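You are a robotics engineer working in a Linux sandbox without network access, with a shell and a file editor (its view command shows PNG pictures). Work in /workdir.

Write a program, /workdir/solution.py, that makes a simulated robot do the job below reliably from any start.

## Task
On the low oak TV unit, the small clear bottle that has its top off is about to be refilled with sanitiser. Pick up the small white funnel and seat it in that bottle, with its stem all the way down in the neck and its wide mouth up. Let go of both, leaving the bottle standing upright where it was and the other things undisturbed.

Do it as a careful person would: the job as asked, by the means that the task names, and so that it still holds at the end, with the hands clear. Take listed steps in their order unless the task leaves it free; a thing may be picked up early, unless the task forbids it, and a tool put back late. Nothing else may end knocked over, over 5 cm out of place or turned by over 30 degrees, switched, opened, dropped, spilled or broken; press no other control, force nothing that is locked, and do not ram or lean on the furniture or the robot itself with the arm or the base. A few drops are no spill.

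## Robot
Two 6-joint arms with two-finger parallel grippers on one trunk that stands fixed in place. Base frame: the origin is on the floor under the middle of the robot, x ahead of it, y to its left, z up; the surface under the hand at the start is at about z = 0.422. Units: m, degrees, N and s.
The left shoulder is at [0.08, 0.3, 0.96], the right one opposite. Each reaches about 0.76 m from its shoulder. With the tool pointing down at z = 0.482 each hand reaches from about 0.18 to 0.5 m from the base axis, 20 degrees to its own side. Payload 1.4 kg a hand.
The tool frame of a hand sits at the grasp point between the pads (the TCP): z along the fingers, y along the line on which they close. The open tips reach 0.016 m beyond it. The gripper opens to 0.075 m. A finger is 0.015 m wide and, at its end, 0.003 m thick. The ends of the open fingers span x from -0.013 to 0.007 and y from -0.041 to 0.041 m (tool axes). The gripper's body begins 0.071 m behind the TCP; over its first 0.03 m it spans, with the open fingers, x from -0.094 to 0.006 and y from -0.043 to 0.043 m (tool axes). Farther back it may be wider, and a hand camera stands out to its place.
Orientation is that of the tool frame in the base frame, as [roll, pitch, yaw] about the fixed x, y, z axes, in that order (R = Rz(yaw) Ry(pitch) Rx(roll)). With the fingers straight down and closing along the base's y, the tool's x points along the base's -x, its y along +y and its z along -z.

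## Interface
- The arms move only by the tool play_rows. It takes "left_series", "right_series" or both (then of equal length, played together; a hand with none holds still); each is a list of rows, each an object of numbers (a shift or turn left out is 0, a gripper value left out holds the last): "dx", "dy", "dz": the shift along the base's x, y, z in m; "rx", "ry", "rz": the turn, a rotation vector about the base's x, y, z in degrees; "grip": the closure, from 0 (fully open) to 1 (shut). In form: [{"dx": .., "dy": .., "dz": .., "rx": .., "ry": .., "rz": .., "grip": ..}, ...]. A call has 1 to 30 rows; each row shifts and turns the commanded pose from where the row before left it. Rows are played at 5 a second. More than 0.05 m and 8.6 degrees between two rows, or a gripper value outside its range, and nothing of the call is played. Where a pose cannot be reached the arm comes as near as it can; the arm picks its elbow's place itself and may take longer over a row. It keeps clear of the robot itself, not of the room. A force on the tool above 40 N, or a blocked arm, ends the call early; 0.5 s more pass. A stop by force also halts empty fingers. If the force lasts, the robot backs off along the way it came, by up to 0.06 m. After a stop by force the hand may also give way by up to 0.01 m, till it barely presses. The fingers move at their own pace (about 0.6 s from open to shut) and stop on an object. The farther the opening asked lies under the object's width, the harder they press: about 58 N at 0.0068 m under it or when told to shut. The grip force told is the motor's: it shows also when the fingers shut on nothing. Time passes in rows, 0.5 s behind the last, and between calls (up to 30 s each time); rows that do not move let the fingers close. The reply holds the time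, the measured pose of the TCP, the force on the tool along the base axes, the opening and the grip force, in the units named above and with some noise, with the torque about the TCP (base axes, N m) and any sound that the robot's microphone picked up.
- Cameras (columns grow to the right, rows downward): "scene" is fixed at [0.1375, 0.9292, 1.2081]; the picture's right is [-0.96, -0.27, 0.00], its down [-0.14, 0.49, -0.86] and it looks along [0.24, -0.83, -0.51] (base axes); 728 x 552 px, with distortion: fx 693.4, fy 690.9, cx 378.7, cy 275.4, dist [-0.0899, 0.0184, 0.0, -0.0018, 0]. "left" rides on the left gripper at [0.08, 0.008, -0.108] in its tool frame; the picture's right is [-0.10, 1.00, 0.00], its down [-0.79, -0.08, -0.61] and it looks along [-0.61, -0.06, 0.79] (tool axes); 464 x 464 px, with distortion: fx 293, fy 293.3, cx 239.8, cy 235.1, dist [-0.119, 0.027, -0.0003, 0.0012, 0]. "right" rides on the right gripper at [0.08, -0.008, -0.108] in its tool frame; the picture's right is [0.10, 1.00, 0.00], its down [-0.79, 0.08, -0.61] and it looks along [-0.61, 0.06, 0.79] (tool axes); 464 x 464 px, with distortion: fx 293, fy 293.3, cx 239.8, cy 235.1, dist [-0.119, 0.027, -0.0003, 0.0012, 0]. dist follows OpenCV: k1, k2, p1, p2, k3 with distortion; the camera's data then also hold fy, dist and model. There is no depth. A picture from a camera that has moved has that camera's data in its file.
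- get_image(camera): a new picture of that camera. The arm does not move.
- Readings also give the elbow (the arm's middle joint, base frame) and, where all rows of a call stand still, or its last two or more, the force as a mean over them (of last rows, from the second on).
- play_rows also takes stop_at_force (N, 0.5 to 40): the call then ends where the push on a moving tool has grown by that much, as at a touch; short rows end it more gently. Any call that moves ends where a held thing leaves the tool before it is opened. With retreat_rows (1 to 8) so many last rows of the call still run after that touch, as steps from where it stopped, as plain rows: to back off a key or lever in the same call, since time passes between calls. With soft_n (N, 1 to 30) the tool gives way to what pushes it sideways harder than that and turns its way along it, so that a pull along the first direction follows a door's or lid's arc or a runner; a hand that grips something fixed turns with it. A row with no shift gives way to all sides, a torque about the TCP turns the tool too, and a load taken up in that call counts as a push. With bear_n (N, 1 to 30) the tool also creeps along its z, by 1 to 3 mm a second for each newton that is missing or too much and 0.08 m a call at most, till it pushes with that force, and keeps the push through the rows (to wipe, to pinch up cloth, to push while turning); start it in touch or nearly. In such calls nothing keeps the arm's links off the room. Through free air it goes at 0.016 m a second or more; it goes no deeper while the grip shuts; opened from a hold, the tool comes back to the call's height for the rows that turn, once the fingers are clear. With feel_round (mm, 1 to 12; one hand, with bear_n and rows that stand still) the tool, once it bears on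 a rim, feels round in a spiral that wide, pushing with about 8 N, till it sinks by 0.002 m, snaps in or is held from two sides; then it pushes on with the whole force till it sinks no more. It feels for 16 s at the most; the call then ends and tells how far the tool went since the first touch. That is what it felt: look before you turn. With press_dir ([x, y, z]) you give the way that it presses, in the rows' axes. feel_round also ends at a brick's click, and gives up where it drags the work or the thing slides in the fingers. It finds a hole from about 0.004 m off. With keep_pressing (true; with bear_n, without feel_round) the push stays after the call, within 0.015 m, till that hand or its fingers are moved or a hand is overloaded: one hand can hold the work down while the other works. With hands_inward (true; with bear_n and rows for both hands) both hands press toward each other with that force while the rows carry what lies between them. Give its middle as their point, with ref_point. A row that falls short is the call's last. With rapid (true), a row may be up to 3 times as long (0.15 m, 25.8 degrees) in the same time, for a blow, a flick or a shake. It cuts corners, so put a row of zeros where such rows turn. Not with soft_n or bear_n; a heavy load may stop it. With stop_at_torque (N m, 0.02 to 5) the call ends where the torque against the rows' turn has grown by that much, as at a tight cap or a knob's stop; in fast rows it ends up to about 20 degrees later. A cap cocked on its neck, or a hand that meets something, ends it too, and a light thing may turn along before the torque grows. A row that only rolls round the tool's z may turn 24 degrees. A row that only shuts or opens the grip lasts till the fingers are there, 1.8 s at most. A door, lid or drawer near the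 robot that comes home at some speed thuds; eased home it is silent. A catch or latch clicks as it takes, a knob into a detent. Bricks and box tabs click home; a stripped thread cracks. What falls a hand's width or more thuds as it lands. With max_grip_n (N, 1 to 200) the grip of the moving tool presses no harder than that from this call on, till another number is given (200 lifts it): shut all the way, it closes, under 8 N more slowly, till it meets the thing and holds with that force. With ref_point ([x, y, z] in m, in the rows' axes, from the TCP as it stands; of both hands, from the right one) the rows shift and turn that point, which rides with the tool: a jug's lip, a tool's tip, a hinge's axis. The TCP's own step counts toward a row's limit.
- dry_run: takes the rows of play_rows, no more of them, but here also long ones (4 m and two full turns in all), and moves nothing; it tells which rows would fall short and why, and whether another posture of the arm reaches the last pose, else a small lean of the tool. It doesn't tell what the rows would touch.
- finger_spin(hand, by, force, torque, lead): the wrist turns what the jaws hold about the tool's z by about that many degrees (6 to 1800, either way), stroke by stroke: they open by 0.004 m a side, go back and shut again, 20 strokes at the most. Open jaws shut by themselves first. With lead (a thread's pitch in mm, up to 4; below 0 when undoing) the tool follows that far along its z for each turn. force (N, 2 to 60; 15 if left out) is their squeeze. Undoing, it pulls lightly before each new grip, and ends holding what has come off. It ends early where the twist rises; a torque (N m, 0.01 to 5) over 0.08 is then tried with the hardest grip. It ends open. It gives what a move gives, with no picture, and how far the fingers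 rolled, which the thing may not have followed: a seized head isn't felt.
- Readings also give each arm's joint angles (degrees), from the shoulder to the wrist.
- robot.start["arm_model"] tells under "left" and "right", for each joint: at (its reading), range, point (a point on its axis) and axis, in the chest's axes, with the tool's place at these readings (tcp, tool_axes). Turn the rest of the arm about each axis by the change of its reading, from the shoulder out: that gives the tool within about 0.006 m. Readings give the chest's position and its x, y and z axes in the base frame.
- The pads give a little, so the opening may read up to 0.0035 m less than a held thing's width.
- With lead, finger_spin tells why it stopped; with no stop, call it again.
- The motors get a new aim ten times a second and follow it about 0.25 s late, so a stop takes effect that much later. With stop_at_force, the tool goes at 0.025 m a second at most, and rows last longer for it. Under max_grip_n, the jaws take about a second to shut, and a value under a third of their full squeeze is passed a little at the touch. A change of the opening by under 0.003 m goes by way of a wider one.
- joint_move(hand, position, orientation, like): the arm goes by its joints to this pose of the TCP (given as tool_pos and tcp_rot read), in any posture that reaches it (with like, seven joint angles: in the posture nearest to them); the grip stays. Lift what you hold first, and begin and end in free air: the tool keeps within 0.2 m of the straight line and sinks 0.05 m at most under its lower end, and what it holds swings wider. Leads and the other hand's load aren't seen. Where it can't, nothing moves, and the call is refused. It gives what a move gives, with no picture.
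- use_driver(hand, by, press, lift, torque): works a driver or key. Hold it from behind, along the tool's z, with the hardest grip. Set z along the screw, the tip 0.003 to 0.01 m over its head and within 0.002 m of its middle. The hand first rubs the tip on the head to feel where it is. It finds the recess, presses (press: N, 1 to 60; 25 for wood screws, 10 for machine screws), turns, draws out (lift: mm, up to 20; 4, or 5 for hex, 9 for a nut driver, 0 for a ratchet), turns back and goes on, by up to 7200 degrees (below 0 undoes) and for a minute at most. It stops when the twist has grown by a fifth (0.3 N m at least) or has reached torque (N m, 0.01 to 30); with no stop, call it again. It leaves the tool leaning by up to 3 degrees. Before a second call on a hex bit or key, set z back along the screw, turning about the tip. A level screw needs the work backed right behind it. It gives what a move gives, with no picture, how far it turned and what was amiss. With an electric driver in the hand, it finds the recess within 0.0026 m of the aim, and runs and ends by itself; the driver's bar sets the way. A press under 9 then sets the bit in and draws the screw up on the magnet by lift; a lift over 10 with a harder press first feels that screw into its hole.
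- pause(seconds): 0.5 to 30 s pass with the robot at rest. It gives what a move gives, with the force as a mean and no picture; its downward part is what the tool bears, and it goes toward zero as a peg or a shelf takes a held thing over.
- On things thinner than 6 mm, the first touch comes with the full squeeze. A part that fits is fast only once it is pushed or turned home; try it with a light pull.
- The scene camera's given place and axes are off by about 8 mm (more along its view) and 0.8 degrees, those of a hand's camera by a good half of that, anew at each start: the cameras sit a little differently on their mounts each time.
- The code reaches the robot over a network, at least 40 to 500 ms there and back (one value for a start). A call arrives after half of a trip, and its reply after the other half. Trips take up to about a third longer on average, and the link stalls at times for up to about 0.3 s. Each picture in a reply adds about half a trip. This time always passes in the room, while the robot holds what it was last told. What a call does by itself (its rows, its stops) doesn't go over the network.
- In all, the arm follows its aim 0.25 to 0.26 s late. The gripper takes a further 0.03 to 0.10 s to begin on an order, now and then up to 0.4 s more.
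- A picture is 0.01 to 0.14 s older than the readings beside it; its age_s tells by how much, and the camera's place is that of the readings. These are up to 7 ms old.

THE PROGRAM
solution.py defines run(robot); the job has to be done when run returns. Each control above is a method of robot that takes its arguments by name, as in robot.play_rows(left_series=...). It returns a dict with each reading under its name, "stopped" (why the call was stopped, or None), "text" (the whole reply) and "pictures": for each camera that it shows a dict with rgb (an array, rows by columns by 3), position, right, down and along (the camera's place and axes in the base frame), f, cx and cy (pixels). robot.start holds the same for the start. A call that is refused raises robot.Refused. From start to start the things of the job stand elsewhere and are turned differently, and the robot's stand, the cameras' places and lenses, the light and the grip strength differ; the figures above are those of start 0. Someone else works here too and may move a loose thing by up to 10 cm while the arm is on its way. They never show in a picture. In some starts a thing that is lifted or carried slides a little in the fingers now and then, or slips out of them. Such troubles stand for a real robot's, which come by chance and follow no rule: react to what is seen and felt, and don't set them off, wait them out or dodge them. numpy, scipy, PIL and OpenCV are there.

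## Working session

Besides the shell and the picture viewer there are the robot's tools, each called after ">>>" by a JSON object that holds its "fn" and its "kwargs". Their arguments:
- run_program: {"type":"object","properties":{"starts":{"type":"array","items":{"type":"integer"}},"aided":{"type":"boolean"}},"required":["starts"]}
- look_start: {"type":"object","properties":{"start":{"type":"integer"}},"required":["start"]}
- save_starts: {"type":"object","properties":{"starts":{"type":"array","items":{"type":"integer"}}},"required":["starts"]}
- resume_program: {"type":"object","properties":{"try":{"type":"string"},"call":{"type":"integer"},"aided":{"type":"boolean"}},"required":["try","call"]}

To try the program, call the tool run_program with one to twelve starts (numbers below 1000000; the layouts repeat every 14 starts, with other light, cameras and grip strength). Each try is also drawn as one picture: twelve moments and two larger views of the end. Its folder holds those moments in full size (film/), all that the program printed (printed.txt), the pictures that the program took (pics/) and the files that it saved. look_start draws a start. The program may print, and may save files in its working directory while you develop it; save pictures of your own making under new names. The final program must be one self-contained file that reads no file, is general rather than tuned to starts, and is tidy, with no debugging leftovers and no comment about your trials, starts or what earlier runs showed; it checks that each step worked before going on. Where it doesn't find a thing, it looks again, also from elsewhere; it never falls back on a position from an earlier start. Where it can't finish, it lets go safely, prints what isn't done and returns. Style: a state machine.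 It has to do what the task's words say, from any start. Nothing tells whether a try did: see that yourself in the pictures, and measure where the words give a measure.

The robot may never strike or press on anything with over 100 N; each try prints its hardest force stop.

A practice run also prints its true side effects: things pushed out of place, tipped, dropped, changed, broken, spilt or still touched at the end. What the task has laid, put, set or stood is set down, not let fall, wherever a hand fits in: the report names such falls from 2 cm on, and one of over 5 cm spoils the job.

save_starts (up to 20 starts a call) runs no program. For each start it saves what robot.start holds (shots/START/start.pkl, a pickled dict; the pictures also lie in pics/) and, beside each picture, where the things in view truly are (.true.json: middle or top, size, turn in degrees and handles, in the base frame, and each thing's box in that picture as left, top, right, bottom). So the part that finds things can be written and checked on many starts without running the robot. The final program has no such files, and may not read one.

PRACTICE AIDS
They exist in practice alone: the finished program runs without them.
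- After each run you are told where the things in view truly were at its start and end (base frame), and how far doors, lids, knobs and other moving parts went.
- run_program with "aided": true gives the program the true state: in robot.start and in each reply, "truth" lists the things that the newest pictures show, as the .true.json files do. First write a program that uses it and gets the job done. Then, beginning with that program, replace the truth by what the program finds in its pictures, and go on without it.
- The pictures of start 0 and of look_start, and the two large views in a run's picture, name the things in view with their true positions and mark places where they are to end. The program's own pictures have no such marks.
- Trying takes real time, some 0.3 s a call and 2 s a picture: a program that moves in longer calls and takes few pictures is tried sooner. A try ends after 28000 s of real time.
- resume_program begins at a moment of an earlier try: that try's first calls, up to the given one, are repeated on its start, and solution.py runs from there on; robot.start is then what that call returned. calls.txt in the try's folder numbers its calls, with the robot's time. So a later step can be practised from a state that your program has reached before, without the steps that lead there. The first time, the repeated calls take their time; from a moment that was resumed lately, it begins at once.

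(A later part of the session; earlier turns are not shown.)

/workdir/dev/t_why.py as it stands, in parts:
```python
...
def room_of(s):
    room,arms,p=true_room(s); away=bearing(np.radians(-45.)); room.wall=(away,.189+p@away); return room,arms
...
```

```bash
cd /workdir; cat src/a_head.py src/d_arm.py
```

```text
"""Seat the small white funnel in the open clear bottle on the TV unit.

The table is surveyed from both hands and the fixed camera. A planner picks a hand and a grip (across
the rim, on the wall or on the stem), with stops on the table where no grip serves both ends. Funnel,
bottle and fingers are located by fitting their outlines to the pictures, and the last centimetres of
each move are steered by the hand's own camera. `Job` is the state machine. Lengths are in metres.
"""
from collections import namedtuple

import cv2
import numpy as np
from scipy.spatial.transform import Rotation

UP = np.array([0.0, 0.0, 1.0])
LEVEL = np.array([1.0, 1.0, 0.0])
TABLE_Z = 0.422
TABLE_DEPTH = 0.37  # from its front edge to the wall
TABLE_AREA = ((0.20, -0.42), (0.80, 0.40))  # the part of the room that is searched
FUNNEL_HEIGHT, FUNNEL_RADIUS = 0.0475, 0.024
BOTTLE_HEIGHT = 0.091
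SEAT = 0.0255  # height of a seated funnel's rim over the neck
OPEN_GAP = 0.075

Pose = namedtuple("Pose", "pos axis")  # middle of a round thing's mouth, and the way it faces


# ---------------------------------------------------------------- geometry

def unit(v):
    return v / np.maximum(np.linalg.norm(v, axis=-1, keepdims=True), 1e-12)


def length(v):
    return np.linalg.norm(v, axis=-1)


def dot(a, b):
    return np.sum(a * b, axis=-1)


def turn(vector):
    return Rotation.from_rotvec(vector).as_matrix()


def turn_onto(a, b):
    """The smallest rotation vector that takes direction a to direction b."""
    cross = np.cross(a, b)
    return unit(cross) * np.arctan2(length(cross), a @ b)


def degrees_between(a, b):
    return np.degrees(length(turn_onto(a, b)))


def bearing(angle):
    return np.stack([np.cos(angle), np.sin(angle), np.zeros_like(angle)], -1)


def frame_along(axis):
    """Axes whose z is the given one and whose y is level."""
    y = np.cross(UP, axis)
    y = unit(y) if length(y) > 1e-6 else np.array([0.0, 1.0, 0.0])
    return np.column_stack([np.cross(y, axis), y, axis])


def at_height(pos, z):
    return pos * LEVEL + UP * z


def lattice(*axes):
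    return np.stack(np.meshgrid(*axes, indexing="ij"), -1).reshape(-1, len(axes))


def along_lines(corners, count):
    """Evenly spread points on a chain of lines, and the chain's direction at each."""
    corners = np.asarray(corners, float)
    sides = np.diff(corners, axis=0)
    shares = (np.arange(count) + 0.5) / count
    points = corners[:-1, None] + sides[:, None] * shares[:, None]
    return points.reshape(-1, corners.shape[1]), np.repeat(unit(sides), count, axis=0)


# ---------------------------------------------------------------- the arms

CLOSING_FORCE, HOLDING_FORCE = 6, 12
ROW_TIME = 0.2
BEND_PER_METRE = 3.5  # radians; keeps a stretched arm from whipping its elbow

# One finger in the tool frame, in mm, with y counted outward from its pad.
FINGER_EDGES = (
    [(-4.2, 0, 15), (-9.7, 0, 9), (-16.9, 0, 0), (-23, 0, -9), (-29.2, 0, -19), (-35.2, 0, -28)],
    [(7, 4.5, 13), (7, 6, 5), (7, 7.5, -5), (7, 10.7, -15), (7, 15, -25), (7, 19.1, -35)],
)
FINGER_HULL = np.array([(7, 0, 16), (-5, 0, 16), (7, 4, 15), (7, 0, -62), (7, 28, -62), (-55, 0, -62)]) / 1000
FINGER_FRAME = np.vstack([FINGER_HULL[:3] * 1000] + [along_lines(chain, 4)[0] for chain in (
    [(7, 0, -62), (7, 0, 16), (-5, 0, 16), (-35, 0, -28), (-60, 0, -50), (-94, 0, -60), (-94, 20, -60),
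     (-40, 35, -62), (7, 35, -62), (7, 17, -30), (7, 4, 15)],
    [(-40, 35, -62), (-20, 12, -20)])]) / 1000
# Balls (x, y, z, radius) round the gripper's body, its shaft, and the camera on its stalk.
HAND_BALLS = np.array(
    [(x, y, -86, 17) for x in (-8, -43, -80) for y in (-30, 0, 30)]
    + [(-43, 0, z, 31) for z in (-120, -150, -180)]
    + [(x, 0, -126, 9) for x in (0, 20, 40, 60)] + [(86, 0, -116, 24)]) / 1000


def both_fingers(points, gap):
    moved = points + np.multiply.outer(gap, [[0, 0.5, 0]])
    return np.stack([moved, moved * [1, -1, 1]], -3)


class Stopped(Exception):
    """A move was refused or ended early by the robot."""


class Arm:
    """One arm: its kinematics, and moves that allow for the friction in its joints.

    Joint angles here are: bearing, upper arm from the vertical, elbow's bend, wrist's bend,
    wrist's side bend and roll. Tool axes are the true ones, which differ from those read by `skew`.
    """

    LAG = np.radians([0.17, 0.8, 0.33, 0.45, 0.3, 0.35])  # a joint stops this far short of its aim
    MOST_LEAD = np.radians([0.5, 2.0, 1.5, 1.5, 1.0, 1.0])  # and is never aimed farther ahead than this
    RESERVE = np.radians([4.5, 2.3, 4.5, 4.5, 4.5, 4.5])  # plans keep this far from each joint's limits
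    NIMBLENESS = np.array([0.0, 0.0, 0.15, 1.0, 1.0, 0.0])  # how much each is used for the smallest moves

    def __init__(self, robot, name):
        self.robot, self.name = robot, name
        model = robot.start["arm_model"][name]
        moving = [0, 1, 3, 4, 5, 6]
        chest = np.array(robot.start["chest position"])
        points, tcp = np.array(model["point"])[moving] + chest, np.array(model["tcp"]) + chest
        tool = Rotation.from_matrix(np.array(model["tool_axes"]).T).as_matrix()
        wrist = points[5] + tool[:, 2] * ((points[4] - points[5]) @ tool[:, 2])
        self.base = at_height(points[0], points[1, 2])
        self.links = length(np.diff([self.base, *points[1:4], wrist], axis=0))
        self.wrist = (wrist - tcp) @ tool
        self.skew = np.eye(3)
        at = self.solve(tcp, tool)[0]
        signs = np.sign(dot(self.chain(at)[3], np.array(model["axis"])[moving]))
        spans = np.radians(np.array(model["range"]) - np.array(model["at"])[:, None])[moving]
        self.limits = np.sort(at[:, None] + signs[:, None] * spans).T
        self.mount = None  # how far the camera sits from its given place, in the tool frame
        self.finger_views = []
        self.table_error = 0.0  # how much too high its readings put the table
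        self.read(robot.start)
        self.aim, self.aim_known = self.joints, False
        view = View(robot.start["pictures"][name])
        self.camera_pos, self.camera_axes = (view.pos - self.pos) @ self.read_rot, self.read_rot.T @ view.axes

    def read(self, reply):
        self.pos = np.array(reply[self.name + "_tool_pos"], float)
        self.read_rot = Rotation.from_euler("xyz", reply[self.name + "_tcp_rot"], degrees=True).as_matrix()
        self.gap = reply[self.name + "_finger_gap"]
        self.motors = list(reply[self.name + "_joint angles"])

    @property
    def rot(self):
        return self.read_rot @ self.skew

    @property
    def joints(self):
        return self.solve(self.pos, self.rot)[0]

    def to_tool(self, pose):
        return Pose((pose.pos - self.pos) @ self.rot, pose.axis @ self.rot)

    def from_tool(self, pose):
        return Pose(self.pos + self.rot @ pose.pos, self.rot @ pose.axis)

    def solve(self, pos, rot):
        """Joint angles for tool poses, and the reach that is left at each."""
        rot = rot @ self.skew.T
        wrist = pos + rot @ self.wrist - self.base
        around = np.arctan2(wrist[..., 1], wrist[..., 0])
        ahead, side = bearing(around), bearing(around + np.pi / 2)
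        z = rot[..., 2]
        pitch = np.arctan2(dot(z, ahead), z[..., 2]) % (2 * np.pi)
        side_bend = np.arcsin(np.clip(dot(z, side), -1, 1))
        level_y = unit(side - z * dot(z, side)[..., None])
        roll = np.arctan2(dot(np.cross(level_y, rot[..., 1]), z), dot(level_y, rot[..., 1]))
        offset, upper, fore, last = self.links
        out = dot(wrist, ahead) - offset - last * np.sin(pitch)
        rise = wrist[..., 2] - last * np.cos(pitch)
        span = np.hypot(out, rise)
        elbow = np.arccos(np.clip((span ** 2 - upper ** 2 - fore ** 2) / (2 * upper * fore), -1, 1))
        shoulder = np.arctan2(out, rise) - np.arctan2(fore * np.sin(elbow), upper + fore * np.cos(elbow))
        joints = np.stack([around, shoulder, elbow, pitch - shoulder - elbow, side_bend, roll], -1)
        return joints, upper + fore - span

    def chain(self, joints):
        """Tool position and axes as they would be read, then the joints' places and axes."""
        around, shoulder, elbow, bend, side_bend, roll = np.moveaxis(joints, -1, 0)[..., None]
        ahead, side = bearing(around[..., 0]), bearing(around[..., 0] + np.pi / 2)
        places = [self.base + 0 * ahead]
        for link, pitch in zip(self.links, (np.pi / 2, shoulder, shoulder + elbow, shoulder + elbow + bend)):
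            way = ahead * np.sin(pitch) + UP * np.cos(pitch)
            places.append(places[-1] + link * way)
        z = way * np.cos(side_bend) + side * np.sin(side_bend)
        level_y = side * np.cos(side_bend) - way * np.sin(side_bend)
        y = level_y * np.cos(roll) + np.cross(z, level_y) * np.sin(roll)
        rot = np.stack([np.cross(y, z), y, z], -1)
        axes = [UP + 0 * ahead, side, side, side, np.cross(way, side), z]
        return places[-1] - rot @ self.wrist, rot, np.stack(places + places[-1:], -2), np.stack(axes, -2)

    def can_take(self, joints, spare, with_reserve=False):
        least, margins = (0.004, self.RESERVE) if with_reserve else (-0.002, np.full(6, 0.02))
        toward_chest = joints[..., 1] / 2 - joints[..., 0] * np.sign(self.base[1])
        in_range = np.all((joints > self.limits[0] + margins) & (joints < self.limits[1] - margins), -1)
        return (spare > least) & in_range & (toward_chest < np.radians(104) - margins[0])

    def levers(self, joints, point):
        """How a point in the tool frame moves for each radian of each joint, and how the tool turns."""
        pos, rot, places, axes = self.chain(joints)
        return np.cross(axes, pos + rot @ self.skew @ point - places), axes

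    def balls(self, joints, gap, held=None):
        """Centres and radii of balls that cover the fingers, the hand, a held funnel and the forearm."""
        pos, rot, places, axes = self.chain(joints)
        fingers = both_fingers(FINGER_FRAME, gap + np.zeros(len(pos))).reshape(len(pos), -1, 3)
        solid = np.vstack([HAND_BALLS] + ([np.r_[held.pos - 0.018 * held.axis, 0.03]] if held else []))
        hand = [pos[:, None] + part @ np.swapaxes(rot @ self.skew, 1, 2) for part in (fingers, solid[:, :3])]
        elbow, bend, wrist = (places[:, k] for k in (2, 3, 4))
        motor = wrist - 0.058 * axes[:, 4]
        links = [motor, (motor + bend) / 2] + [bend + (elbow - bend) * share for share in (0, 0.2, 0.4, 0.6)]
        radii = np.r_[np.zeros(fingers.shape[1]), solid[:, 3], np.full(len(links), 0.045)]
        return np.concatenate(hand + [np.stack(links, 1)], 1), radii

    def line(self, pos, rot, start=None):
        """Joint angles along a straight move, and whether the arm can make it."""
        start_pos, start_rot = start or (self.pos, self.rot)
        shares = np.linspace(0, 1, 9)[:, None]
        rots = turn(shares * Rotation.from_matrix(rot @ start_rot.T).as_rotvec()) @ start_rot
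        joints, spare = self.solve(start_pos + shares * (pos - start_pos), rots)
        return joints, self.can_take(joints, spare)[1:].all()

    def play(self, rows, **options):
        for first in range(0, len(rows), 30):
            try:
                reply = self.robot.play_rows(**{self.name + "_series": rows[first:first + 30]}, **options)
            except self.robot.Refused as refusal:
                self.aim, self.aim_known = self.joints, False
                raise Stopped(str(refusal)) from refusal
            self.read(reply)
            if reply["stopped"] or "out of reach" in reply["text"]:
                self.aim, self.aim_known = self.joints, False
                raise Stopped(reply["stopped"] or "out of reach")

    def settle_aim(self):
        """Command the pose that the hand has, in free air; only then is it known exactly what the motors aim at."""
        joints, angles = self.joints, Rotation.from_matrix(self.read_rot).as_euler("xyz", degrees=True)
        try:
            self.read(self.robot.joint_move(hand=self.name, position=self.pos.tolist(),
                                            orientation=angles.tolist(), like=self.motors))
        except self.robot.Refused:
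            return
        self.aim, self.aim_known = joints, True

    def follow(self, path, speed, creeping=False):
        """Move along a path of joint angles, aiming each joint ahead by what it will lag.

        When creeping, each joint is instead aimed on from its last aim, so that one that has stuck comes loose.
        """
        path = np.vstack([self.joints, path])
        pos, rot = self.chain(path)[:2]
        turned = Rotation.from_matrix(rot[1:] @ np.swapaxes(rot[:-1], -1, -2)).magnitude()
        bent = np.abs(np.diff(path[:, 1:4], axis=0)).max(axis=1)
        spans = [length(np.diff(pos, axis=0)) / speed, turned / np.radians(25), bent / (BEND_PER_METRE * speed)]
        times = np.r_[0, np.cumsum(np.max(spans, axis=0))]
        moments = np.linspace(0, times[-1], 2 + int(times[-1] / ROW_TIME))
        steps = np.column_stack([np.interp(moments, times, angles) for angles in path.T])
        aims, lead = [self.aim], self.aim - self.joints
        kept = np.clip(lead, -self.MOST_LEAD, self.MOST_LEAD)
        least, most = (np.minimum(kept, 0), np.maximum(kept, 0)) if creeping else (-self.LAG, self.LAG)
        for before, after in zip(steps, steps[1:]):
            lead = np.clip(lead + 6 * (after - before), least, most)
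            aims.append(np.clip(after + lead, self.limits[0] + 0.003, self.limits[1] - 0.003))
        pos, rot = self.chain(np.array(aims))[:2]
        turns = Rotation.from_matrix(rot[1:] @ np.swapaxes(rot[:-1], -1, -2)).as_rotvec(degrees=True)
        rows = [dict(zip(("dx", "dy", "dz", "rx", "ry", "rz"), row))
                for row in np.hstack([np.diff(pos, axis=0), turns]).tolist()]
        self.aim = aims[-1]
        self.play(rows + [{"dx": 0.0}] * 2)
        trace("follow", move=self.chain(path[-1])[0] - self.chain(path[0])[0], miss=self.pos - self.chain(path[-1])[0], jm=np.degrees(self.joints - path[-1]) / 1000, lag=np.degrees(self.aim - self.joints) / 1000)

    def move(self, pos, rot, speed=0.04):
        path, possible = self.line(pos, rot)
        if possible:
            self.follow(path, speed)
        return possible

    def shift(self, by, point=np.zeros(3), speed=0.04):
        """Move a point of the tool frame straight. Near full stretch the tool tilts a little to spare the elbow."""
        path = [self.joints]
        for _ in range(12):
            levers, axes = self.levers(path[-1], point)
            shares = np.linalg.solve(np.eye(6) + 10 * axes @ axes.T, levers)
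            path.append(path[-1] + shares @ np.linalg.solve(levers.T @ shares, by / 12))
        possible = self.can_take(path[-1], 0)
        if possible:
            self.follow(path, speed)
        return possible

    def creep(self, point, by, ways, drop=0.0):
        """Move such a point slightly along two ways, and lower it along its arc round the shoulder."""
        levers = self.levers(self.joints, point)[0]
        shares = self.NIMBLENESS[:, None] * (levers @ ways)
        change = shares @ np.linalg.solve(ways.T @ levers.T @ shares + 4e-4 * np.eye(2), by @ ways)
        change[1] = -drop / levers[1, 2]
        self.follow(self.joints + change, 0.03, creeping=True)

    def trim(self, point, target, ways, tolerance):
        """Creep till such a point is at the target, along two ways."""
        for _ in range(6):
            miss = target - self.pos - self.rot @ point
            if length(miss @ ways) < tolerance:
                break
            self.creep(point, 0.8 * miss, ways)

    def bears_down(self):
        """Whether the shoulder is aimed farther down than its friction explains."""
        return (self.aim - self.joints)[1] > 1.2 * self.LAG[1]

    def set_fingers(self, gap):
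        self.play([{"grip": 1 - gap / OPEN_GAP}] + [{"dx": 0.0}] * 3, max_grip_n=CLOSING_FORCE)

    def shut(self):
        self.set_fingers(0.0)
        self.play([{"dx": 0.0}] * 3)
        self.play([{"grip": 1.0}] + [{"dx": 0.0}] * 3, max_grip_n=HOLDING_FORCE)

    def holds_something(self):
        self.play([{"grip": 1.0}] + [{"dx": 0.0}] * 5)
        return self.gap > 0.0006

    def look(self):
        """A picture from this hand, with the camera put where it truly is and the hand blanked."""
        view = View(self.robot.get_image(camera=self.name)["pictures"][self.name])
        self.read_rot = view.axes @ self.camera_axes.T
        self.pos = view.pos - self.read_rot @ self.camera_pos
        view.pos, view.axes = self.camera_pos, self.camera_axes
        if self.gap > 0.06 and len(self.finger_views) < 4:
            self.finger_views.append(finger_scores(view, self.gap))
            scores = np.sum(self.finger_views, axis=0)
            self.mount = MOUNT_SHIFTS[scores > scores.max() - 0.01 * len(self.finger_views)].mean(axis=0)
        view.pos = view.pos + self.mount
        for finger in both_fingers(FINGER_HULL, self.gap):
            view.blank(finger)
        view.blank(lattice([0.007, -0.06], [-0.075, 0.075], [-0.062, -0.1]))
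        view.pos, view.axes = self.pos + self.rot @ view.pos, self.rot @ view.axes
        return view

    def level(self, view, seen, true=UP):
        """Correct the tool's axes and the view by a seen direction whose true one is known."""
        fix = turn(turn_onto(seen, true)) if degrees_between(seen, true) < 10 else np.eye(3)
        self.skew = self.read_rot.T @ fix @ self.rot
        view.pos, view.axes = self.pos + fix @ (view.pos - self.pos), fix @ view.axes
        return lambda pose: Pose(self.pos + fix @ (pose.pos - self.pos), fix @ pose.axis)


MOUNT_SHIFTS = lattice(np.arange(-10, 10.1, 1), np.arange(-8, 8.1, 0.5), np.arange(-13, 13.1, 1)) / 1000


def finger_scores(view, gap):
    """How well the fingers' edges fit a picture, given in the tool frame, for each shift of the camera."""
    brightness = view.rgb.mean(axis=2)
    scores = 0
    for edge, outward in zip(FINGER_EDGES, (-1, 1)):
        for points, side in zip(both_fingers(along_lines(edge, 2)[0] / 1000, gap), (1, -1)):
            pixels = view.project(points - MOUNT_SHIFTS[:, None])
            across = unit(view.project(points + [0, 0.001 * side * outward, 0]) - view.project(points))
            inner, outer = sample(view.rgb, pixels - across), sample(view.rgb, pixels + across)
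            dark = (sample(brightness, pixels - 4 * across) < 90) & (sample(view.wood, pixels - 4 * across) < 0.5)
            contrast = length(outer - inner)
            scores += (dark * contrast / (contrast + 25)).mean(axis=1) / 4
    return scores - 0.01 * dot(MOUNT_SHIFTS, MOUNT_SHIFTS) / 0.006 ** 2
```

```bash
cd /workdir; cat src/e_room.py; cat dev/hook.py; cat dev/sum.sh; cat dev/t_why.py; ls runs/028_start107 runs/028_start107/* | head -60
```

```text
# ---------------------------------------------------------------- the room

Sighting = namedtuple("Sighting", "kind score pose first_pos pink")
Post = namedtuple("Post", "top radius")  # an upright cylinder that is to be kept clear of

STANCES = [STANDING, UPSIDE_DOWN] + [lying(angle) for angle in np.arange(24) * np.pi / 12]
PINK = 0.033  # a bottle whose top is pinker than this has its cap on


def sightings(view):
    found = {"funnel": scan(view, FUNNEL, STANCES), "bottle": scan(view, BOTTLE, [BOTTLE_STANDING]),
             "pump": scan_pump(view)}
    return [Sighting(kind, score, pose, pose.pos, cap_pinkness(view, pose))
            for kind in found for score, pose in found[kind][:5]]


def turned_with(view, pos, turns):
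    """Where a place that the view shows lies at its height, if the camera is truly turned so."""
    rays = (pos - view.pos) @ np.swapaxes(turns, -1, -2)
    return view.pos + rays * (pos - view.pos)[..., 2:] / rays[..., 2:]


def alike(a, b):
    return a.kind == b.kind and a.pose.axis @ b.pose.axis > 0.85


def register(views):
    """Turn each view till what it shows falls on what the others show, since no camera is quite true."""
    vectors = lattice(*[np.radians(np.arange(-7, 7.1, 0.7))] * 3)
    turns = turn(vectors)
    seen = [sightings(view) for view in views]
    fixes = [np.eye(3)] * len(views)
    for spread in (0.04, 0.025, 0.016, 0.016):
        for i, view in enumerate(views):
            scores = -60 * dot(vectors, vectors) * length(view.pos - np.r_[np.mean(TABLE_AREA, axis=0), TABLE_Z]) ** 2
            for s in seen[i]:
                places = turned_with(view, s.first_pos, turns)
                for others in seen[:i] + seen[i + 1:]:
                    votes = [(o.score - 0.5) * np.exp(-(length(places - o.pose.pos) / spread) ** 2)
                             for o in others if alike(s, o)]
                    scores += (s.score - 0.5) * np.max(votes + [0 * scores], axis=0)
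            fixes[i] = turns[scores.argmax()]
            seen[i] = [s._replace(pose=Pose(turned_with(view, s.first_pos, fixes[i]), s.pose.axis)) for s in seen[i]]
    for view, fix in zip(views, fixes):
        view.axes = fix @ view.axes
    return sum(seen, [])


class Room:
    """What stands on the table, put together from several pictures."""

    def __init__(self, views):
        groups = self._group(register(views))
        drift = np.median([s.pose.pos - s.first_pos for group in groups for s in group] or [0 * UP], axis=0)
        for view in views:
            view.pos = view.pos - drift
        self.wall = find_wall(views)
        self.funnel, self.bottle, self.posts = None, None, []
        taken = []
        for group in groups:
            kind, axis = group[0].kind, unit(np.sum([s.pose.axis for s in group], axis=0))
            pos = np.mean([s.pose.pos for s in group], axis=0) - drift
            if any(length((pos - other) * LEVEL) < 0.028 for other in taken):
                continue
            taken.append(pos)
            if kind == "pump":
                self.posts += [Post(at_height(pos, TABLE_Z + 0.2), 0.045), Post(at_height(pos, TABLE_Z + 0.25), 0.035)]
            elif kind == "funnel":
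                self.funnel = self.funnel or Pose(at_height(pos, group[0].pose.pos[2]), axis)
            elif not self.bottle and np.median([s.pink for s in group if s.pink is not None] or [1]) < PINK:
                self.bottle = Pose(pos, UP)
            else:
                self.posts.append(Post(pos + UP * 0.033, 0.018))

    @staticmethod
    def _group(seen):
        """Sightings of one thing from different sides, the surest things first."""
        groups = []
        for s in sorted(seen, key=lambda s: -s.score):
            for group in groups:
                if alike(s, group[0]) and length(s.pose.pos - group[0].pose.pos) < 0.022:
                    group.append(s)
                    break
            else:
                groups.append([s])
        sure = [group for group in groups if len(group) > 1 and group[0].score > 0.62]
        return sorted(sure, key=lambda group: -sum(s.score - 0.5 for s in group))

    def shift(self, by):
        by = by * LEVEL
        self.posts = [Post(top + by, radius) for top, radius in self.posts]
        self.bottle = self.bottle and Pose(self.bottle.pos + by, self.bottle.axis)
        self.wall = self.wall and (self.wall[0], self.wall[1] + self.wall[0] @ by)

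    def clearance(self, centres, radii, spare_bottle=True):
        """The least gap between each set of balls and the wall, the trunk and the things."""
        x, z = centres[..., 0], centres[..., 2]
        gaps = [np.maximum(x - 0.14, np.abs(z - 0.86) - 0.07), length(centres * LEVEL) - 0.11]
        if self.wall:
            gaps.append(self.wall[1] - centres @ self.wall[0])
        for top, radius in self.posts + ([Post(self.bottle.pos, 0.016)] if spare_bottle and self.bottle else []):
            beside, above = length((centres - top) * LEVEL) - radius, z - top[2]
            gaps.append(np.hypot(np.maximum(beside, 0), np.maximum(above, 0)))
        return (np.min(gaps, axis=0) - radii).min(axis=-1)
import pickle as _pk, time as _tm, traceback as _tb
_LOG = []; _TR = open("trace.txt", "w") if __name__ != "core" else None
_LAST = {}; _COUNT = {}; _MAX_SURVEYS = 7
def _f(v, k=1000): return "[" + " ".join("%.1f" % (x * k) for x in v) + "]"
def _p(p):
    if not p: return "None"
    if p.axis[2] > .9: return _f(p.pos) + _f(np.degrees(p.axis[:2]), 1)
    return _f(p.pos) + "<yaw %.0f tilt %.0f>" % (np.degrees(np.arctan2(p.axis[1], p.axis[0])), np.degrees(np.arccos(p.axis[2])))
def _say(*a):
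    print(*a, file=_TR, flush=True)
def _truth():
    out = ""
    for t in _LAST.get("truth", []):
        if t["name"] == "small funnel": out += " TF%s t%s" % ([round(c * 1000) for c in t["centre"]], t["tilt"])
        if t["name"] == "small white-topped spray bottle": out += " TB%s t%s" % ([round(c * 1000) for c in t["centre"][:2]], t["tilt"])
    return out
def trace(tag, **k):
    n = len(_LOG)
    if tag == "state":
        a = k["job"].arm
        _COUNT[k["name"]] = _COUNT.get(k["name"], 0) + 1
        if _COUNT.get("survey", 0) > _MAX_SURVEYS or _COUNT.get("align", 0) > 9: raise RuntimeError("dev abort")
        _say("== %s call %d t=%.0f %s %s gap %.1f held %s" % (k["name"], n, _LAST.get("clock", 0), a.name, _f(a.pos), a.gap * 1000, _p(k["job"].held)))
    elif tag in ("find_near", "track"):
        _say("  #%d %s %s %.2f %s d%s" % (n, tag, "F" if k["shape"] is FUNNEL else "B", k["agree"], _p(k["pose"]), _f(k["pose"].pos - k["expected"].pos) if k["pose"] else ""), _truth())
        _FITS.append((n, tag, "F" if k["shape"] is FUNNEL else "B", k["view"].pos, k["view"].axes, k["pose"] and tuple(k["pose"]), k["agree"], tuple(k["expected"]), np.packbits(k["view"].free > .5)))
    elif tag == "room":
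        r = k["room"]
        _FITS.append((n, "room", "R", [(v.pos, v.axes, np.packbits(v.free > .5)) for v in k["views"]], None, None, 0, None))
        _say("  room F", _p(r.funnel), "B", _p(r.bottle), [_f(p.top) for p in r.posts], r.wall and (round(np.degrees(np.arctan2(r.wall[0][1], r.wall[0][0]))), round(r.wall[1], 3)), _truth())
    elif tag == "plan":
        l = k["leg"]
        _say("  plan", l and (l.arm.name, "A" if l.grip.opening > .06 else "C" if l.grip.opening < .02 else "B" if l.grip.opening < .023 else "DEFG"[np.searchsorted([.03, .035, .04], l.grip.opening)], _f(l.grip.hold.pos), _f(l.grip.hold.axis, 100), round(np.degrees(np.arctan2(-l.grip.hold.axis[0], -l.grip.hold.axis[2]))), _p(l.target)))
    else:
        _say("  " + tag, *["%s %s" % (a, _p(b) if isinstance(b, Pose) else _f(b) if isinstance(b, np.ndarray) else b) for a, b in k.items()])
_FITS = []
class _Spy:
    def __init__(self, robot): self._r = robot; self.start = robot.start; self.Refused = robot.Refused
    def __getattr__(self, name):
        def call(**k):
            r = getattr(self._r, name)(**k)
            _LAST.update({a: r[a] for a in ("truth", "clock") if a in r})
            _LOG.append((name, k, _slim(r)))
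            return r
        return call
def _slim(r):
    r = dict(r)
    r["pictures"] = {c: {a: b for a, b in p.items() if a != "rgb"} for c, p in (r.get("pictures") or {}).items()}
    return r
_run = run
def run(robot):
    t0 = _tm.process_time()
    try:
        _run(_Spy(robot))
    except Exception:
        _say(_tb.format_exc()); print(_tb.format_exc()[-60:])
    finally:
        _say("cpu %.0f" % (_tm.process_time() - t0))
        _pk.dump(dict(start=_slim(robot.start), log=_LOG, fits=_FITS), open("log.pkl", "wb"))
#!/bin/bash
# one line of states per try
bash /workdir/dev/keep.sh
for d in /workdir/runs/$1_start*; do echo -n "$(basename $d): "; grep -E "^==|^  plan|Error|stopped|cpu" $d/trace.txt | sed -E "s/^== ([a-z_]+) call ([0-9]+).*/\1/; s/^  plan \('(.)[a-z]*', '(.)', '[^']*', '[^']*', (-?[0-9]+), '\[[^ ]* [^ ]* (...).*/(\1\2\3>\4)/; s/^  plan None/(none)/" | tr '\n' ' '; grep "^==" $d/trace.txt | tail -1 | grep -o "t=[0-9]*"; done
from t_opts import *
def room_of(s):
    room,arms,p=true_room(s); away=bearing(np.radians(-45.)); room.wall=(away,.189+p@away); return room,arms
def why(room,arm,grips,target,spins=SPINS):
    frames = np.array([frame_along(grip.hold.axis).T for grip in grips])
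    rots = frame_along(target.axis) @ turn(spins[:, None] * UP) @ frames[:, None]
    pos = target.pos - np.einsum("gsij,gj->gsi", rots, [grip.hold.pos for grip in grips])
    openings = np.array([[grip.opening] for grip in grips]); upward = rots[..., 2, :]
    fingers = (upward * [1, 0, 1]) @ FINGER_FRAME.T - np.abs(upward[..., 1:2]) * (FINGER_FRAME[:, 1] + openings[..., None] / 2)
    body = upward @ HAND_BALLS[:, :3].T - HAND_BALLS[:, 3] - 0.008
    over = pos[..., 2] + np.minimum(fingers.min(axis=-1), body.min(axis=-1)) - TABLE_Z
    G,S=np.nonzero((over>-.004)&(upward[...,2]<-.1)); p,r=pos[G,S],rots[G,S]
    q,sp=arm.solve(p,r); qb,spb=arm.solve(p+STAND_OFF*way_out(r),r)
    lim=lambda q:np.degrees(np.minimum(q-arm.limits[0],arm.limits[1]-q))
    gap=room.clearance(*arm.balls(q,openings[G,0])); gb=room.clearance(*arm.balls(qb,OPEN_GAP))
    v=np.column_stack([-over[G,S]*1000,(r[:,2,2]+.3)*50,(0.004-sp)*1000,(0.004-spb)*1000,4.5-lim(q).min(1),4.5-lim(qb).min(1),(0.008-gap)*1000,(0.003-gb)*1000])
    tot=np.maximum(v,0).sum(1)
    for k in np.argsort(tot)[:6]: print(arm.name[0],name(grips[G[k]]),round(np.degrees(spins[S[k]])),'tot %.1f'%tot[k],dict((n,round(x,1)) for n,x in zip('table down spare spareb lim limb gap gapb'.split(),v[k].tolist()) if x>0),np.degrees(q[k]).round())
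def lie(centre,yaw):
    st=lying(np.radians(yaw)); return Pose(np.r_[centre,0]+st.pos+0.0205*st.axis*LEVEL,st.axis)
if __name__=='__main__':
  for s,c,yaw in((10,[.536,-.022],82),(9,[.634,.186],-91)):
    room,arms=room_of(s); print(s,np.degrees(arms[0].limits).round())
    for a in arms: why(room,a,GRIPS,lie(c,yaw))
runs/028_start107/calls.txt
runs/028_start107/film.png
runs/028_start107/printed.txt
runs/028_start107/solution.py

runs/028_start107:
calls.txt
film
film.png
pics
printed.txt
solution.py

runs/028_start107/film:
00_0s.png
01_13s.png
02_58s.png
03_70s.png
04_88s.png
05_99s.png
06_150s.png
07_164s.png
08_220s.png
09_265s.png
10_304s.png
11_346s.png

runs/028_start107/pics:
000_left.json
000_left.png
000_right.json
000_right.png
000_scene.json
000_scene.png
003_left.json
003_left.png
007_right.json
007_right.png
010_left.json
010_left.png
014_right.json
014_right.png
016_scene.json
016_scene.png
019_left.json
019_left.png
024_left.json
024_left.png
027_left.json
027_left.png
035_left.json
035_left.png
037_right.json
037_right.png
040_left.json
040_left.png
044_right.json
044_right.png
046_scene.json
046_scene.png
```

View /workdir/runs/028_start107/film.png

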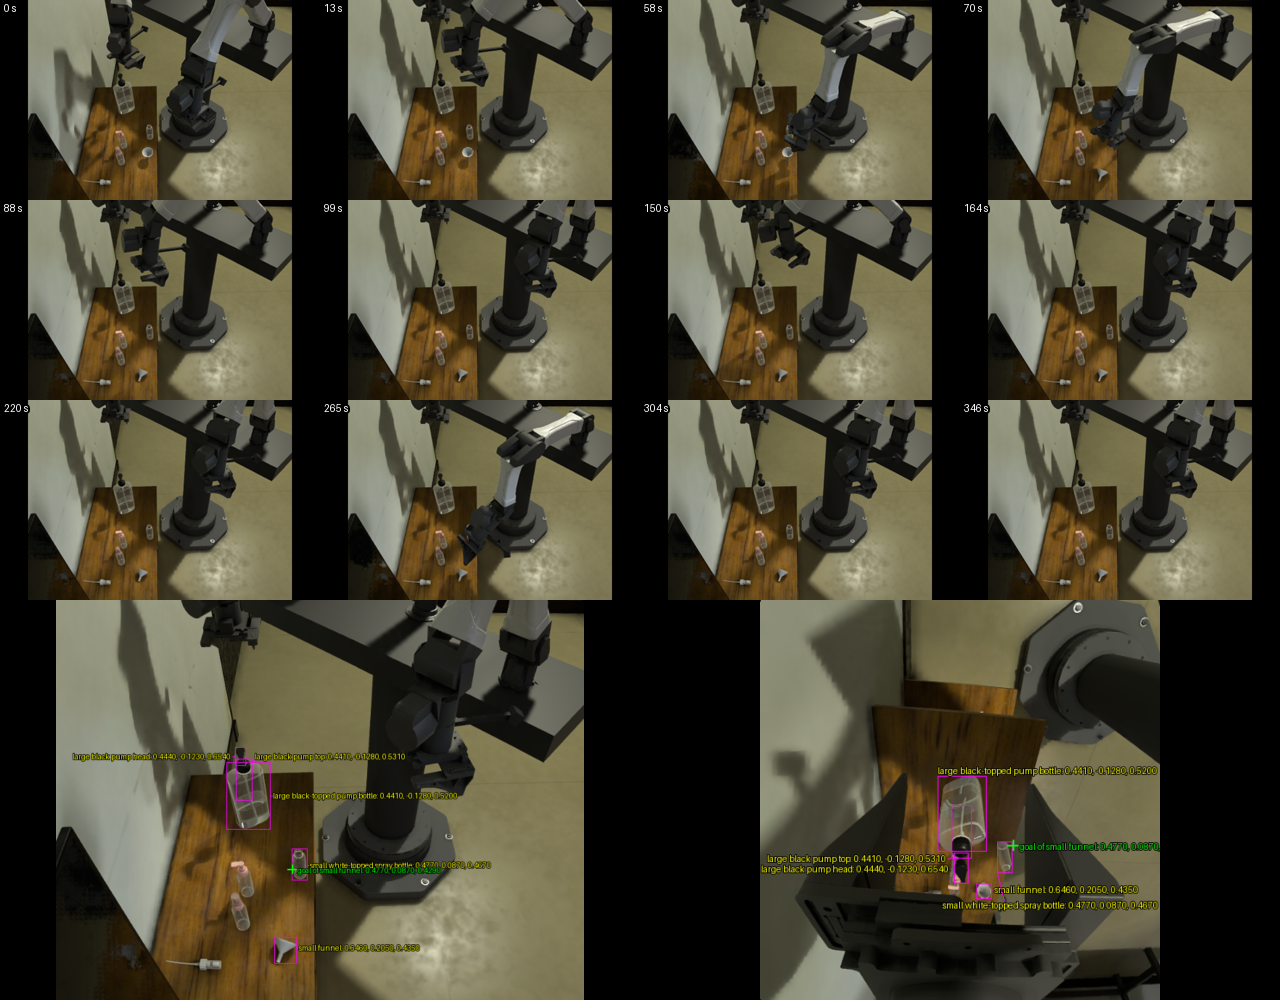

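View /workdir/runs/028_start108/film.png

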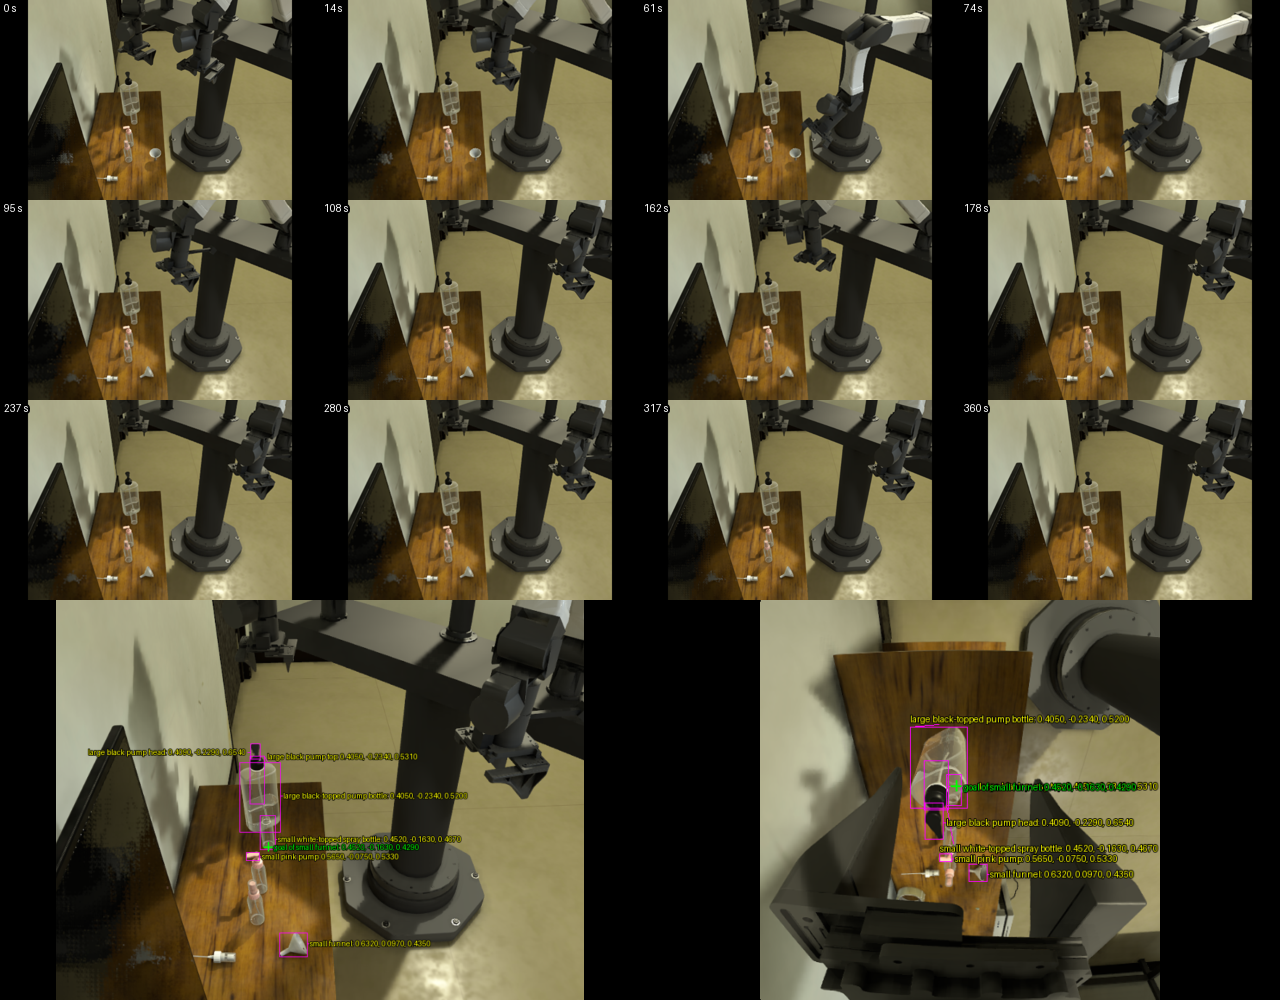

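```bash
cd /workdir/dev; cat t_opts.py; cat t_cov6.py; cat t_moves.py; cat t_push.py
```

```text
from replay import *
def true_room(s):
    d,T=load(s); room=Room.__new__(Room); c=lambda n:np.array(T[n]['centre'])
    room.funnel=Pose(at_height(c(FN),STANDING.pos[2]),UP); room.bottle=Pose(at_height(c(BN),.513),UP)
    p=c('large black-topped pump bottle'); room.posts=[Post(at_height(p,TABLE_Z+.2),.045),Post(at_height(p,TABLE_Z+.25),.035)]
    room.posts+=[Post(at_height(p+o,.546),.018) for o in([.156,.162,0],[.218,.22,0])]
    r=Fake(); r.start=d; return room,[Arm(r,'left'),Arm(r,'right')],p
def name(g): return ('A' if g.opening>.06 else 'C' if g.opening<.02 else 'B' if g.opening<.023 else 'DEFG'[np.searchsorted([.03,.035,.04],g.opening)])+'%d'%round(np.degrees(np.arctan2(-g.hold.axis[0],-g.hold.axis[2])))+('' if g.opening>.03 else '+-'[int(g.hold.axis[1]>0)])+("'" if g.cost==1.5 else '')
if __name__=='__main__':
    for s,wall in((13,None),(11,None),(2,None)):
        room,arms,p=true_room(s); away=bearing(np.radians(-45.)); 
        room.wall=(away,float(sys.argv[1])+p@away); a=arms[1]; print('layout',s,'wall',room.wall[1],'bottle to wall',room.wall[1]-room.bottle.pos@away)
        pos,rots,costs=tool_poses(room,a,GRIPS,seated_in(room.bottle)); out=[]
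        for g in range(len(GRIPS)):
            if not np.isfinite(costs[g].min()): continue
            k=costs[g].argmin(); q,sp=a.solve(pos[g,k],rots[g,k]); gap=room.clearance(*a.balls(q[None],GRIPS[g].opening),False)[0]
            ok=np.isfinite(costs[g]); best=np.degrees(a.solve(pos[g,ok],rots[g,ok])[0][:,2]).max()
            out.append((costs[g,k]+GRIPS[g].cost,name(GRIPS[g]),np.degrees(q).round(),'spare %.0f gap %.0f'%(sp*1000,gap*1000),'max elbow %.0f'%best))
        for o in sorted(out,key=lambda o:o[0])[:9]: print(' %.1f'%o[0],*o[1:])
from t_why import *
import pickle
def cases(per=25,seed=0):
    rng=np.random.default_rng(seed)
    for s in range(14):
        room,arms=room_of(s); aw,w=room.wall; k=0; F0=room.funnel.pos*LEVEL
        while k<per:
            p=F0+bearing(rng.uniform(0,6.28))*rng.uniform(.058,.102)
            if p@aw<w-.31 or min(length((p-q)*LEVEL) for q in [t.top for t in room.posts]+[room.bottle.pos])<.055: continue
            k+=1; yield s,room,arms,p[:2],rng.uniform(0,360)
def best(room,arms,F):
    out=[]
    for a in arms:
        a.table_error=.004
        c=tool_poses(room,a,GRIPS,F,SPINS[::2])[2].min(1)+[g.cost for g in GRIPS]
        out.append((c.min(),a.name[0]+name(GRIPS[c.argmin()])))
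    return min(out)
if __name__=='__main__':
    for s,c,yaw in((10,[.536,-.022],85),(9,[.634,.186],-90)):
        room,arms=room_of(s); print(best(room,arms,lie(c,yaw)))
    res=[]
    for s,room,arms,p,yaw in cases():
        b=best(room,arms,lie(p,yaw)); res.append((s,p,yaw,b))
        if not np.isfinite(b[0]):
            print(s,(p*1000).round(),round(yaw),'near %.0f'%(1000*min(length((np.r_[p,0]-q)*LEVEL) for q in [t.top for t in room.posts]+[room.bottle.pos])),'reach %.0f'%(1000*min(length(p-a.base[:2]) for a in arms)))
    from collections import Counter
    print(len(res),Counter(r[3][1][1] if np.isfinite(r[3][0]) else '-' for r in res))
    pickle.dump(res,open('/tmp/cov6.pkl','wb'))
import glob,re,numpy as np
for f in sorted(glob.glob('/workdir/runs/0*/trace.txt')):
    t=open(f).read(); head=t.split('shut gap')[0]
    m=re.findall(r'TF\[(-?\d+), (-?\d+), (\d+)\] t(\d+)',head)
    if not m: continue
    a=np.array(m,float)
    if np.hypot(*(a[-1,:2]-a[0,:2]))>20:
        y=re.findall(r'room F \S+ \S+ \S+<yaw (-?\d+)',head)
        d=a[-1,:2]-a[0,:2]; s=int(f.split('start')[1].split('/')[0])
        print(f.split('/')[-2],s%14,a[0,:2],a[-1],'d %.0f dir %.0f'%(np.hypot(*d),np.degrees(np.arctan2(d[1],d[0]))),y[-1:], 'shut' if 'shut gap' in t else 'NOGRIP')
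import glob,re,sys
for f in sorted(glob.glob('/workdir/runs/0*/trace.txt')):
    run=f.split('/')[-2]
    if int(run[:3])<int(sys.argv[1]): continue
    blocks=re.split(r'^== ',open(f).read(),flags=re.M)
    for b,nxt in zip(blocks,blocks[1:]):
        if not b.startswith('enter'): continue
        out=[];lag=None;tb=0;off=None
        for l in b.split('\n'):
            m=re.search(r'lag \[(.*?)\]',l)
            if m: lag=float(m.group(1).split()[1])
            m=re.search(r'track B.*TF\[(-?\d+), (-?\d+), (\d+)\] t(\d+) TB\[(-?\d+), (-?\d+)\] t(\d+)',l)
            if m: tb=int(m.group(7)); tz=int(m.group(3)); tt=int(m.group(4))
            m=re.search(r'neck depth (\S+) .* tilt (\S+)',l)
            if m and float(m.group(1))>-1.5: out.append('%s/L%.1f/t%s%s'%(m.group(1),lag,m.group(2),'/B%d'%tb if tb else ''))
        print(run[:3],run[9:],' '.join(out),'->',nxt.split()[0])
```

```bash
cd /workdir/dev; cat replay.py; python3 build.py dev/hook.py >/dev/null 2>&1; cd /workdir; cat dev/build.py; cd dev; python3 t_moves.py; python3 - <<'E'
from t_why import *
room,arms=room_of(9)
a=arms[0]; print(a.links,a.wrist,a.base,np.degrees(a.limits).round(1))
E
```

```text
from util import *
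import core
core.trace=lambda *a,**k:None
class Fake: pass
def frames(run):
    """(call, arm name, view, {shape: (expected, pose, agree)}, truth, gap) for each tracked picture"""
    cache=f'/tmp/frames_{run}.pkl'
    L=runlog(run)
    if os.path.exists(cache): rows=pickle.load(open(cache,'rb'))
    else:
        r=Fake(); r.start=dict(L['start']); r.start['pictures']={c:dict(p,rgb=np.zeros((8,8,3),np.uint8)) for c,p in L['start']['pictures'].items()}
        arms={n:Arm(r,n) for n in('left','right')}; rows=[]
        for n,(name,k,rep) in enumerate(L['log'],1):
            if name=='play_rows':
                arms['left' if 'left_series' in k else 'right'].read(rep)
            elif k['camera']!='scene':
                a=arms[k['camera']]; p,T=picture(run,n,L); r.get_image=lambda camera:{'pictures':{camera:p}}
                v=a.look(); fs=[f for f in L['fits'] if f[0]==n and f[1] in('track','find_near')]
                if fs: rows.append((n,a.name,np.packbits(v.free>.5),fs,a.gap))
        pickle.dump(rows,open(cache,'wb'))
    for n,name,free,fs,gap in rows:
        p,T=picture(run,n,L); v=View(p); v.free=np.unpackbits(free).reshape(v.free.shape).astype(np.float32); v.pos,v.axes=fs[0][3],fs[0][4]
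        yield n,name,v,{f[2]:(Pose(*f[7]),f[5] and Pose(*f[5]),f[6]) for f in fs},T,gap
def show(v,shape,pose,size=480,half=None,hidden_by=None,extra=()):
    P,O,K=shape.edges(pose,v.pos,.0012); keep=v.shows(P)
    if hidden_by is not None: keep&=~FUNNEL.covers(hidden_by,v.pos,P,margin=.0015)
    off=np.arange(-2,2.01,.5); st,sc=strengths(v,P,O,K,off); m,h=peaks(st,off,1.5); ok=(np.abs(m)<.8)&(h>3)
    uv=v.project(P); c=(uv.min(0)+uv.max(0))/2; half=half or np.abs(uv-c).max()*1.2; k=-size/2/half
    M=np.array([[k,0,size/2-k*c[0]],[0,k,size/2-k*c[1]]])
    im=cv2.warpAffine(v.rgb.astype(np.uint8)[...,::-1].copy(),M,(size,size),flags=cv2.INTER_CUBIC)
    for u,o,kk in zip((uv-c)*k+size/2,ok,keep): cv2.circle(im,tuple(int(x*16) for x in u),20,(255,0,0) if not kk else (0,255,0) if o else (0,0,255),-1,cv2.LINE_AA,4)
    return im
def surveys(run):
    """(call, views) for each survey"""
    L=runlog(run)
    for f in L['fits']:
        if f[1]!='room': continue
        n=f[0]; calls=[i for i in range(1,n+1) if L['log'][i-1][0]=='get_image'][-len(f[3]):]
        views=[]
        for c,(pos,axes,free) in zip(calls,f[3]):
            p,T=picture(run,c,L); v=View(p); v.pos,v.axes=pos,axes; v.free=np.unpackbits(free)[:v.free.size].reshape(v.free.shape).astype(np.float32); v.raw=View(p); views.append(v)
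        yield n,views
import glob,sys,re
src=''.join(open(f).read() for f in sorted(glob.glob('/workdir/src/*.py')))
open('/workdir/dev/core.py','w').write(src)
if sys.argv[1:]==['final']:
    open('/workdir/solution.py','w').write(re.sub(r'^ *trace\(.*\n','',src,flags=re.M))
elif len(sys.argv)>1:
    open('/workdir/solution.py','w').write(src+''.join('\n\n'+open(f).read() for f in sys.argv[1:]))
008_start13 13 [504.  22.] [480. -51. 435.  67.] d 77 dir -108 ['-13'] shut
008_start2 2 [530. 112.] [470.  62. 435.  67.] d 78 dir -140 ['123'] shut
010_start16 2 [530. 112.] [600. 139. 435.  67.] d 75 dir 21 ['-153'] shut
010_start8 8 [423. -23.] [367. -72. 435.  67.] d 74 dir -139 ['120'] shut
011_start26 12 [412.  25.] [409. -42. 435.  67.] d 67 dir -93 ['90'] shut
014_start6 6 [473.  64.] [521.  29. 435.  67.] d 59 dir -36 ['168'] shut
015_start17 3 [511. -25.] [435. -14. 435.  67.] d 77 dir 172 ['37'] shut
015_start20 6 [473.  64.] [510.   6. 435.  67.] d 69 dir -57 ['111'] shut
015_start39 11 [426.  28.] [362. -39. 435.  67.] d 93 dir -134 ['120'] shut
020_start16 2 [530. 112.] [522.  51. 435.  67.] d 62 dir -97 ['93'] shut
020_start22 8 [423. -23.] [357. -79. 435.  67.] d 87 dir -140 ['114'] shut
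021_start24 10 [545.  70.] [536. -22. 435.  67.] d 92 dir -96 ['85'] NOGRIP
021_start28 0 [536. 137.] [514.  43. 435.  67.] d 97 dir -103 ['165'] shut
021_start31 3 [511. -25.] [452. -84. 435.  67.] d 83 dir -135 ['90'] shut
021_start37 9 [560. 160.] [634. 186. 435.  67.] d 78 dir 19 ['-90'] NOGRIP
022_start24 10 [545.  70.] [493. -15. 435.  67.] d 100 dir -121 ['-30'] shut
023_start35 7 [602. 188.] [559.  96. 435.  67.] d 102 dir -115 ['156'] shut
026_start57 1 [474.  52.] [407.   5. 435.  67.] d 82 dir -145 ['45'] shut
026_start58 2 [530. 112.] [497.  41. 435.  67.] d 78 dir -115 ['12'] shut
026_start65 9 [560. 160.] [564.  91. 435.  67.] d 69 dir -87 ['72'] shut
027_start72 2 [530. 112.] [503.  12. 435.  67.] d 104 dir -105 ['41'] shut
027_start73 3 [511. -25.] [436. -54. 435.  67.] d 80 dir -159 ['125'] shut
027_start75 5 [444.  35.] [536.  91. 435.  67.] d 108 dir 31 ['-117'] shut
[0.  0.3 0.3 0.1] [-0.   0.  -0.2] [0.1 0.3 1. ] [[-173.   -88.   -11.8  -74.2  -88.  -118. ]
 [ 148.   118.   161.2  101.8   88.   118. ]]
```

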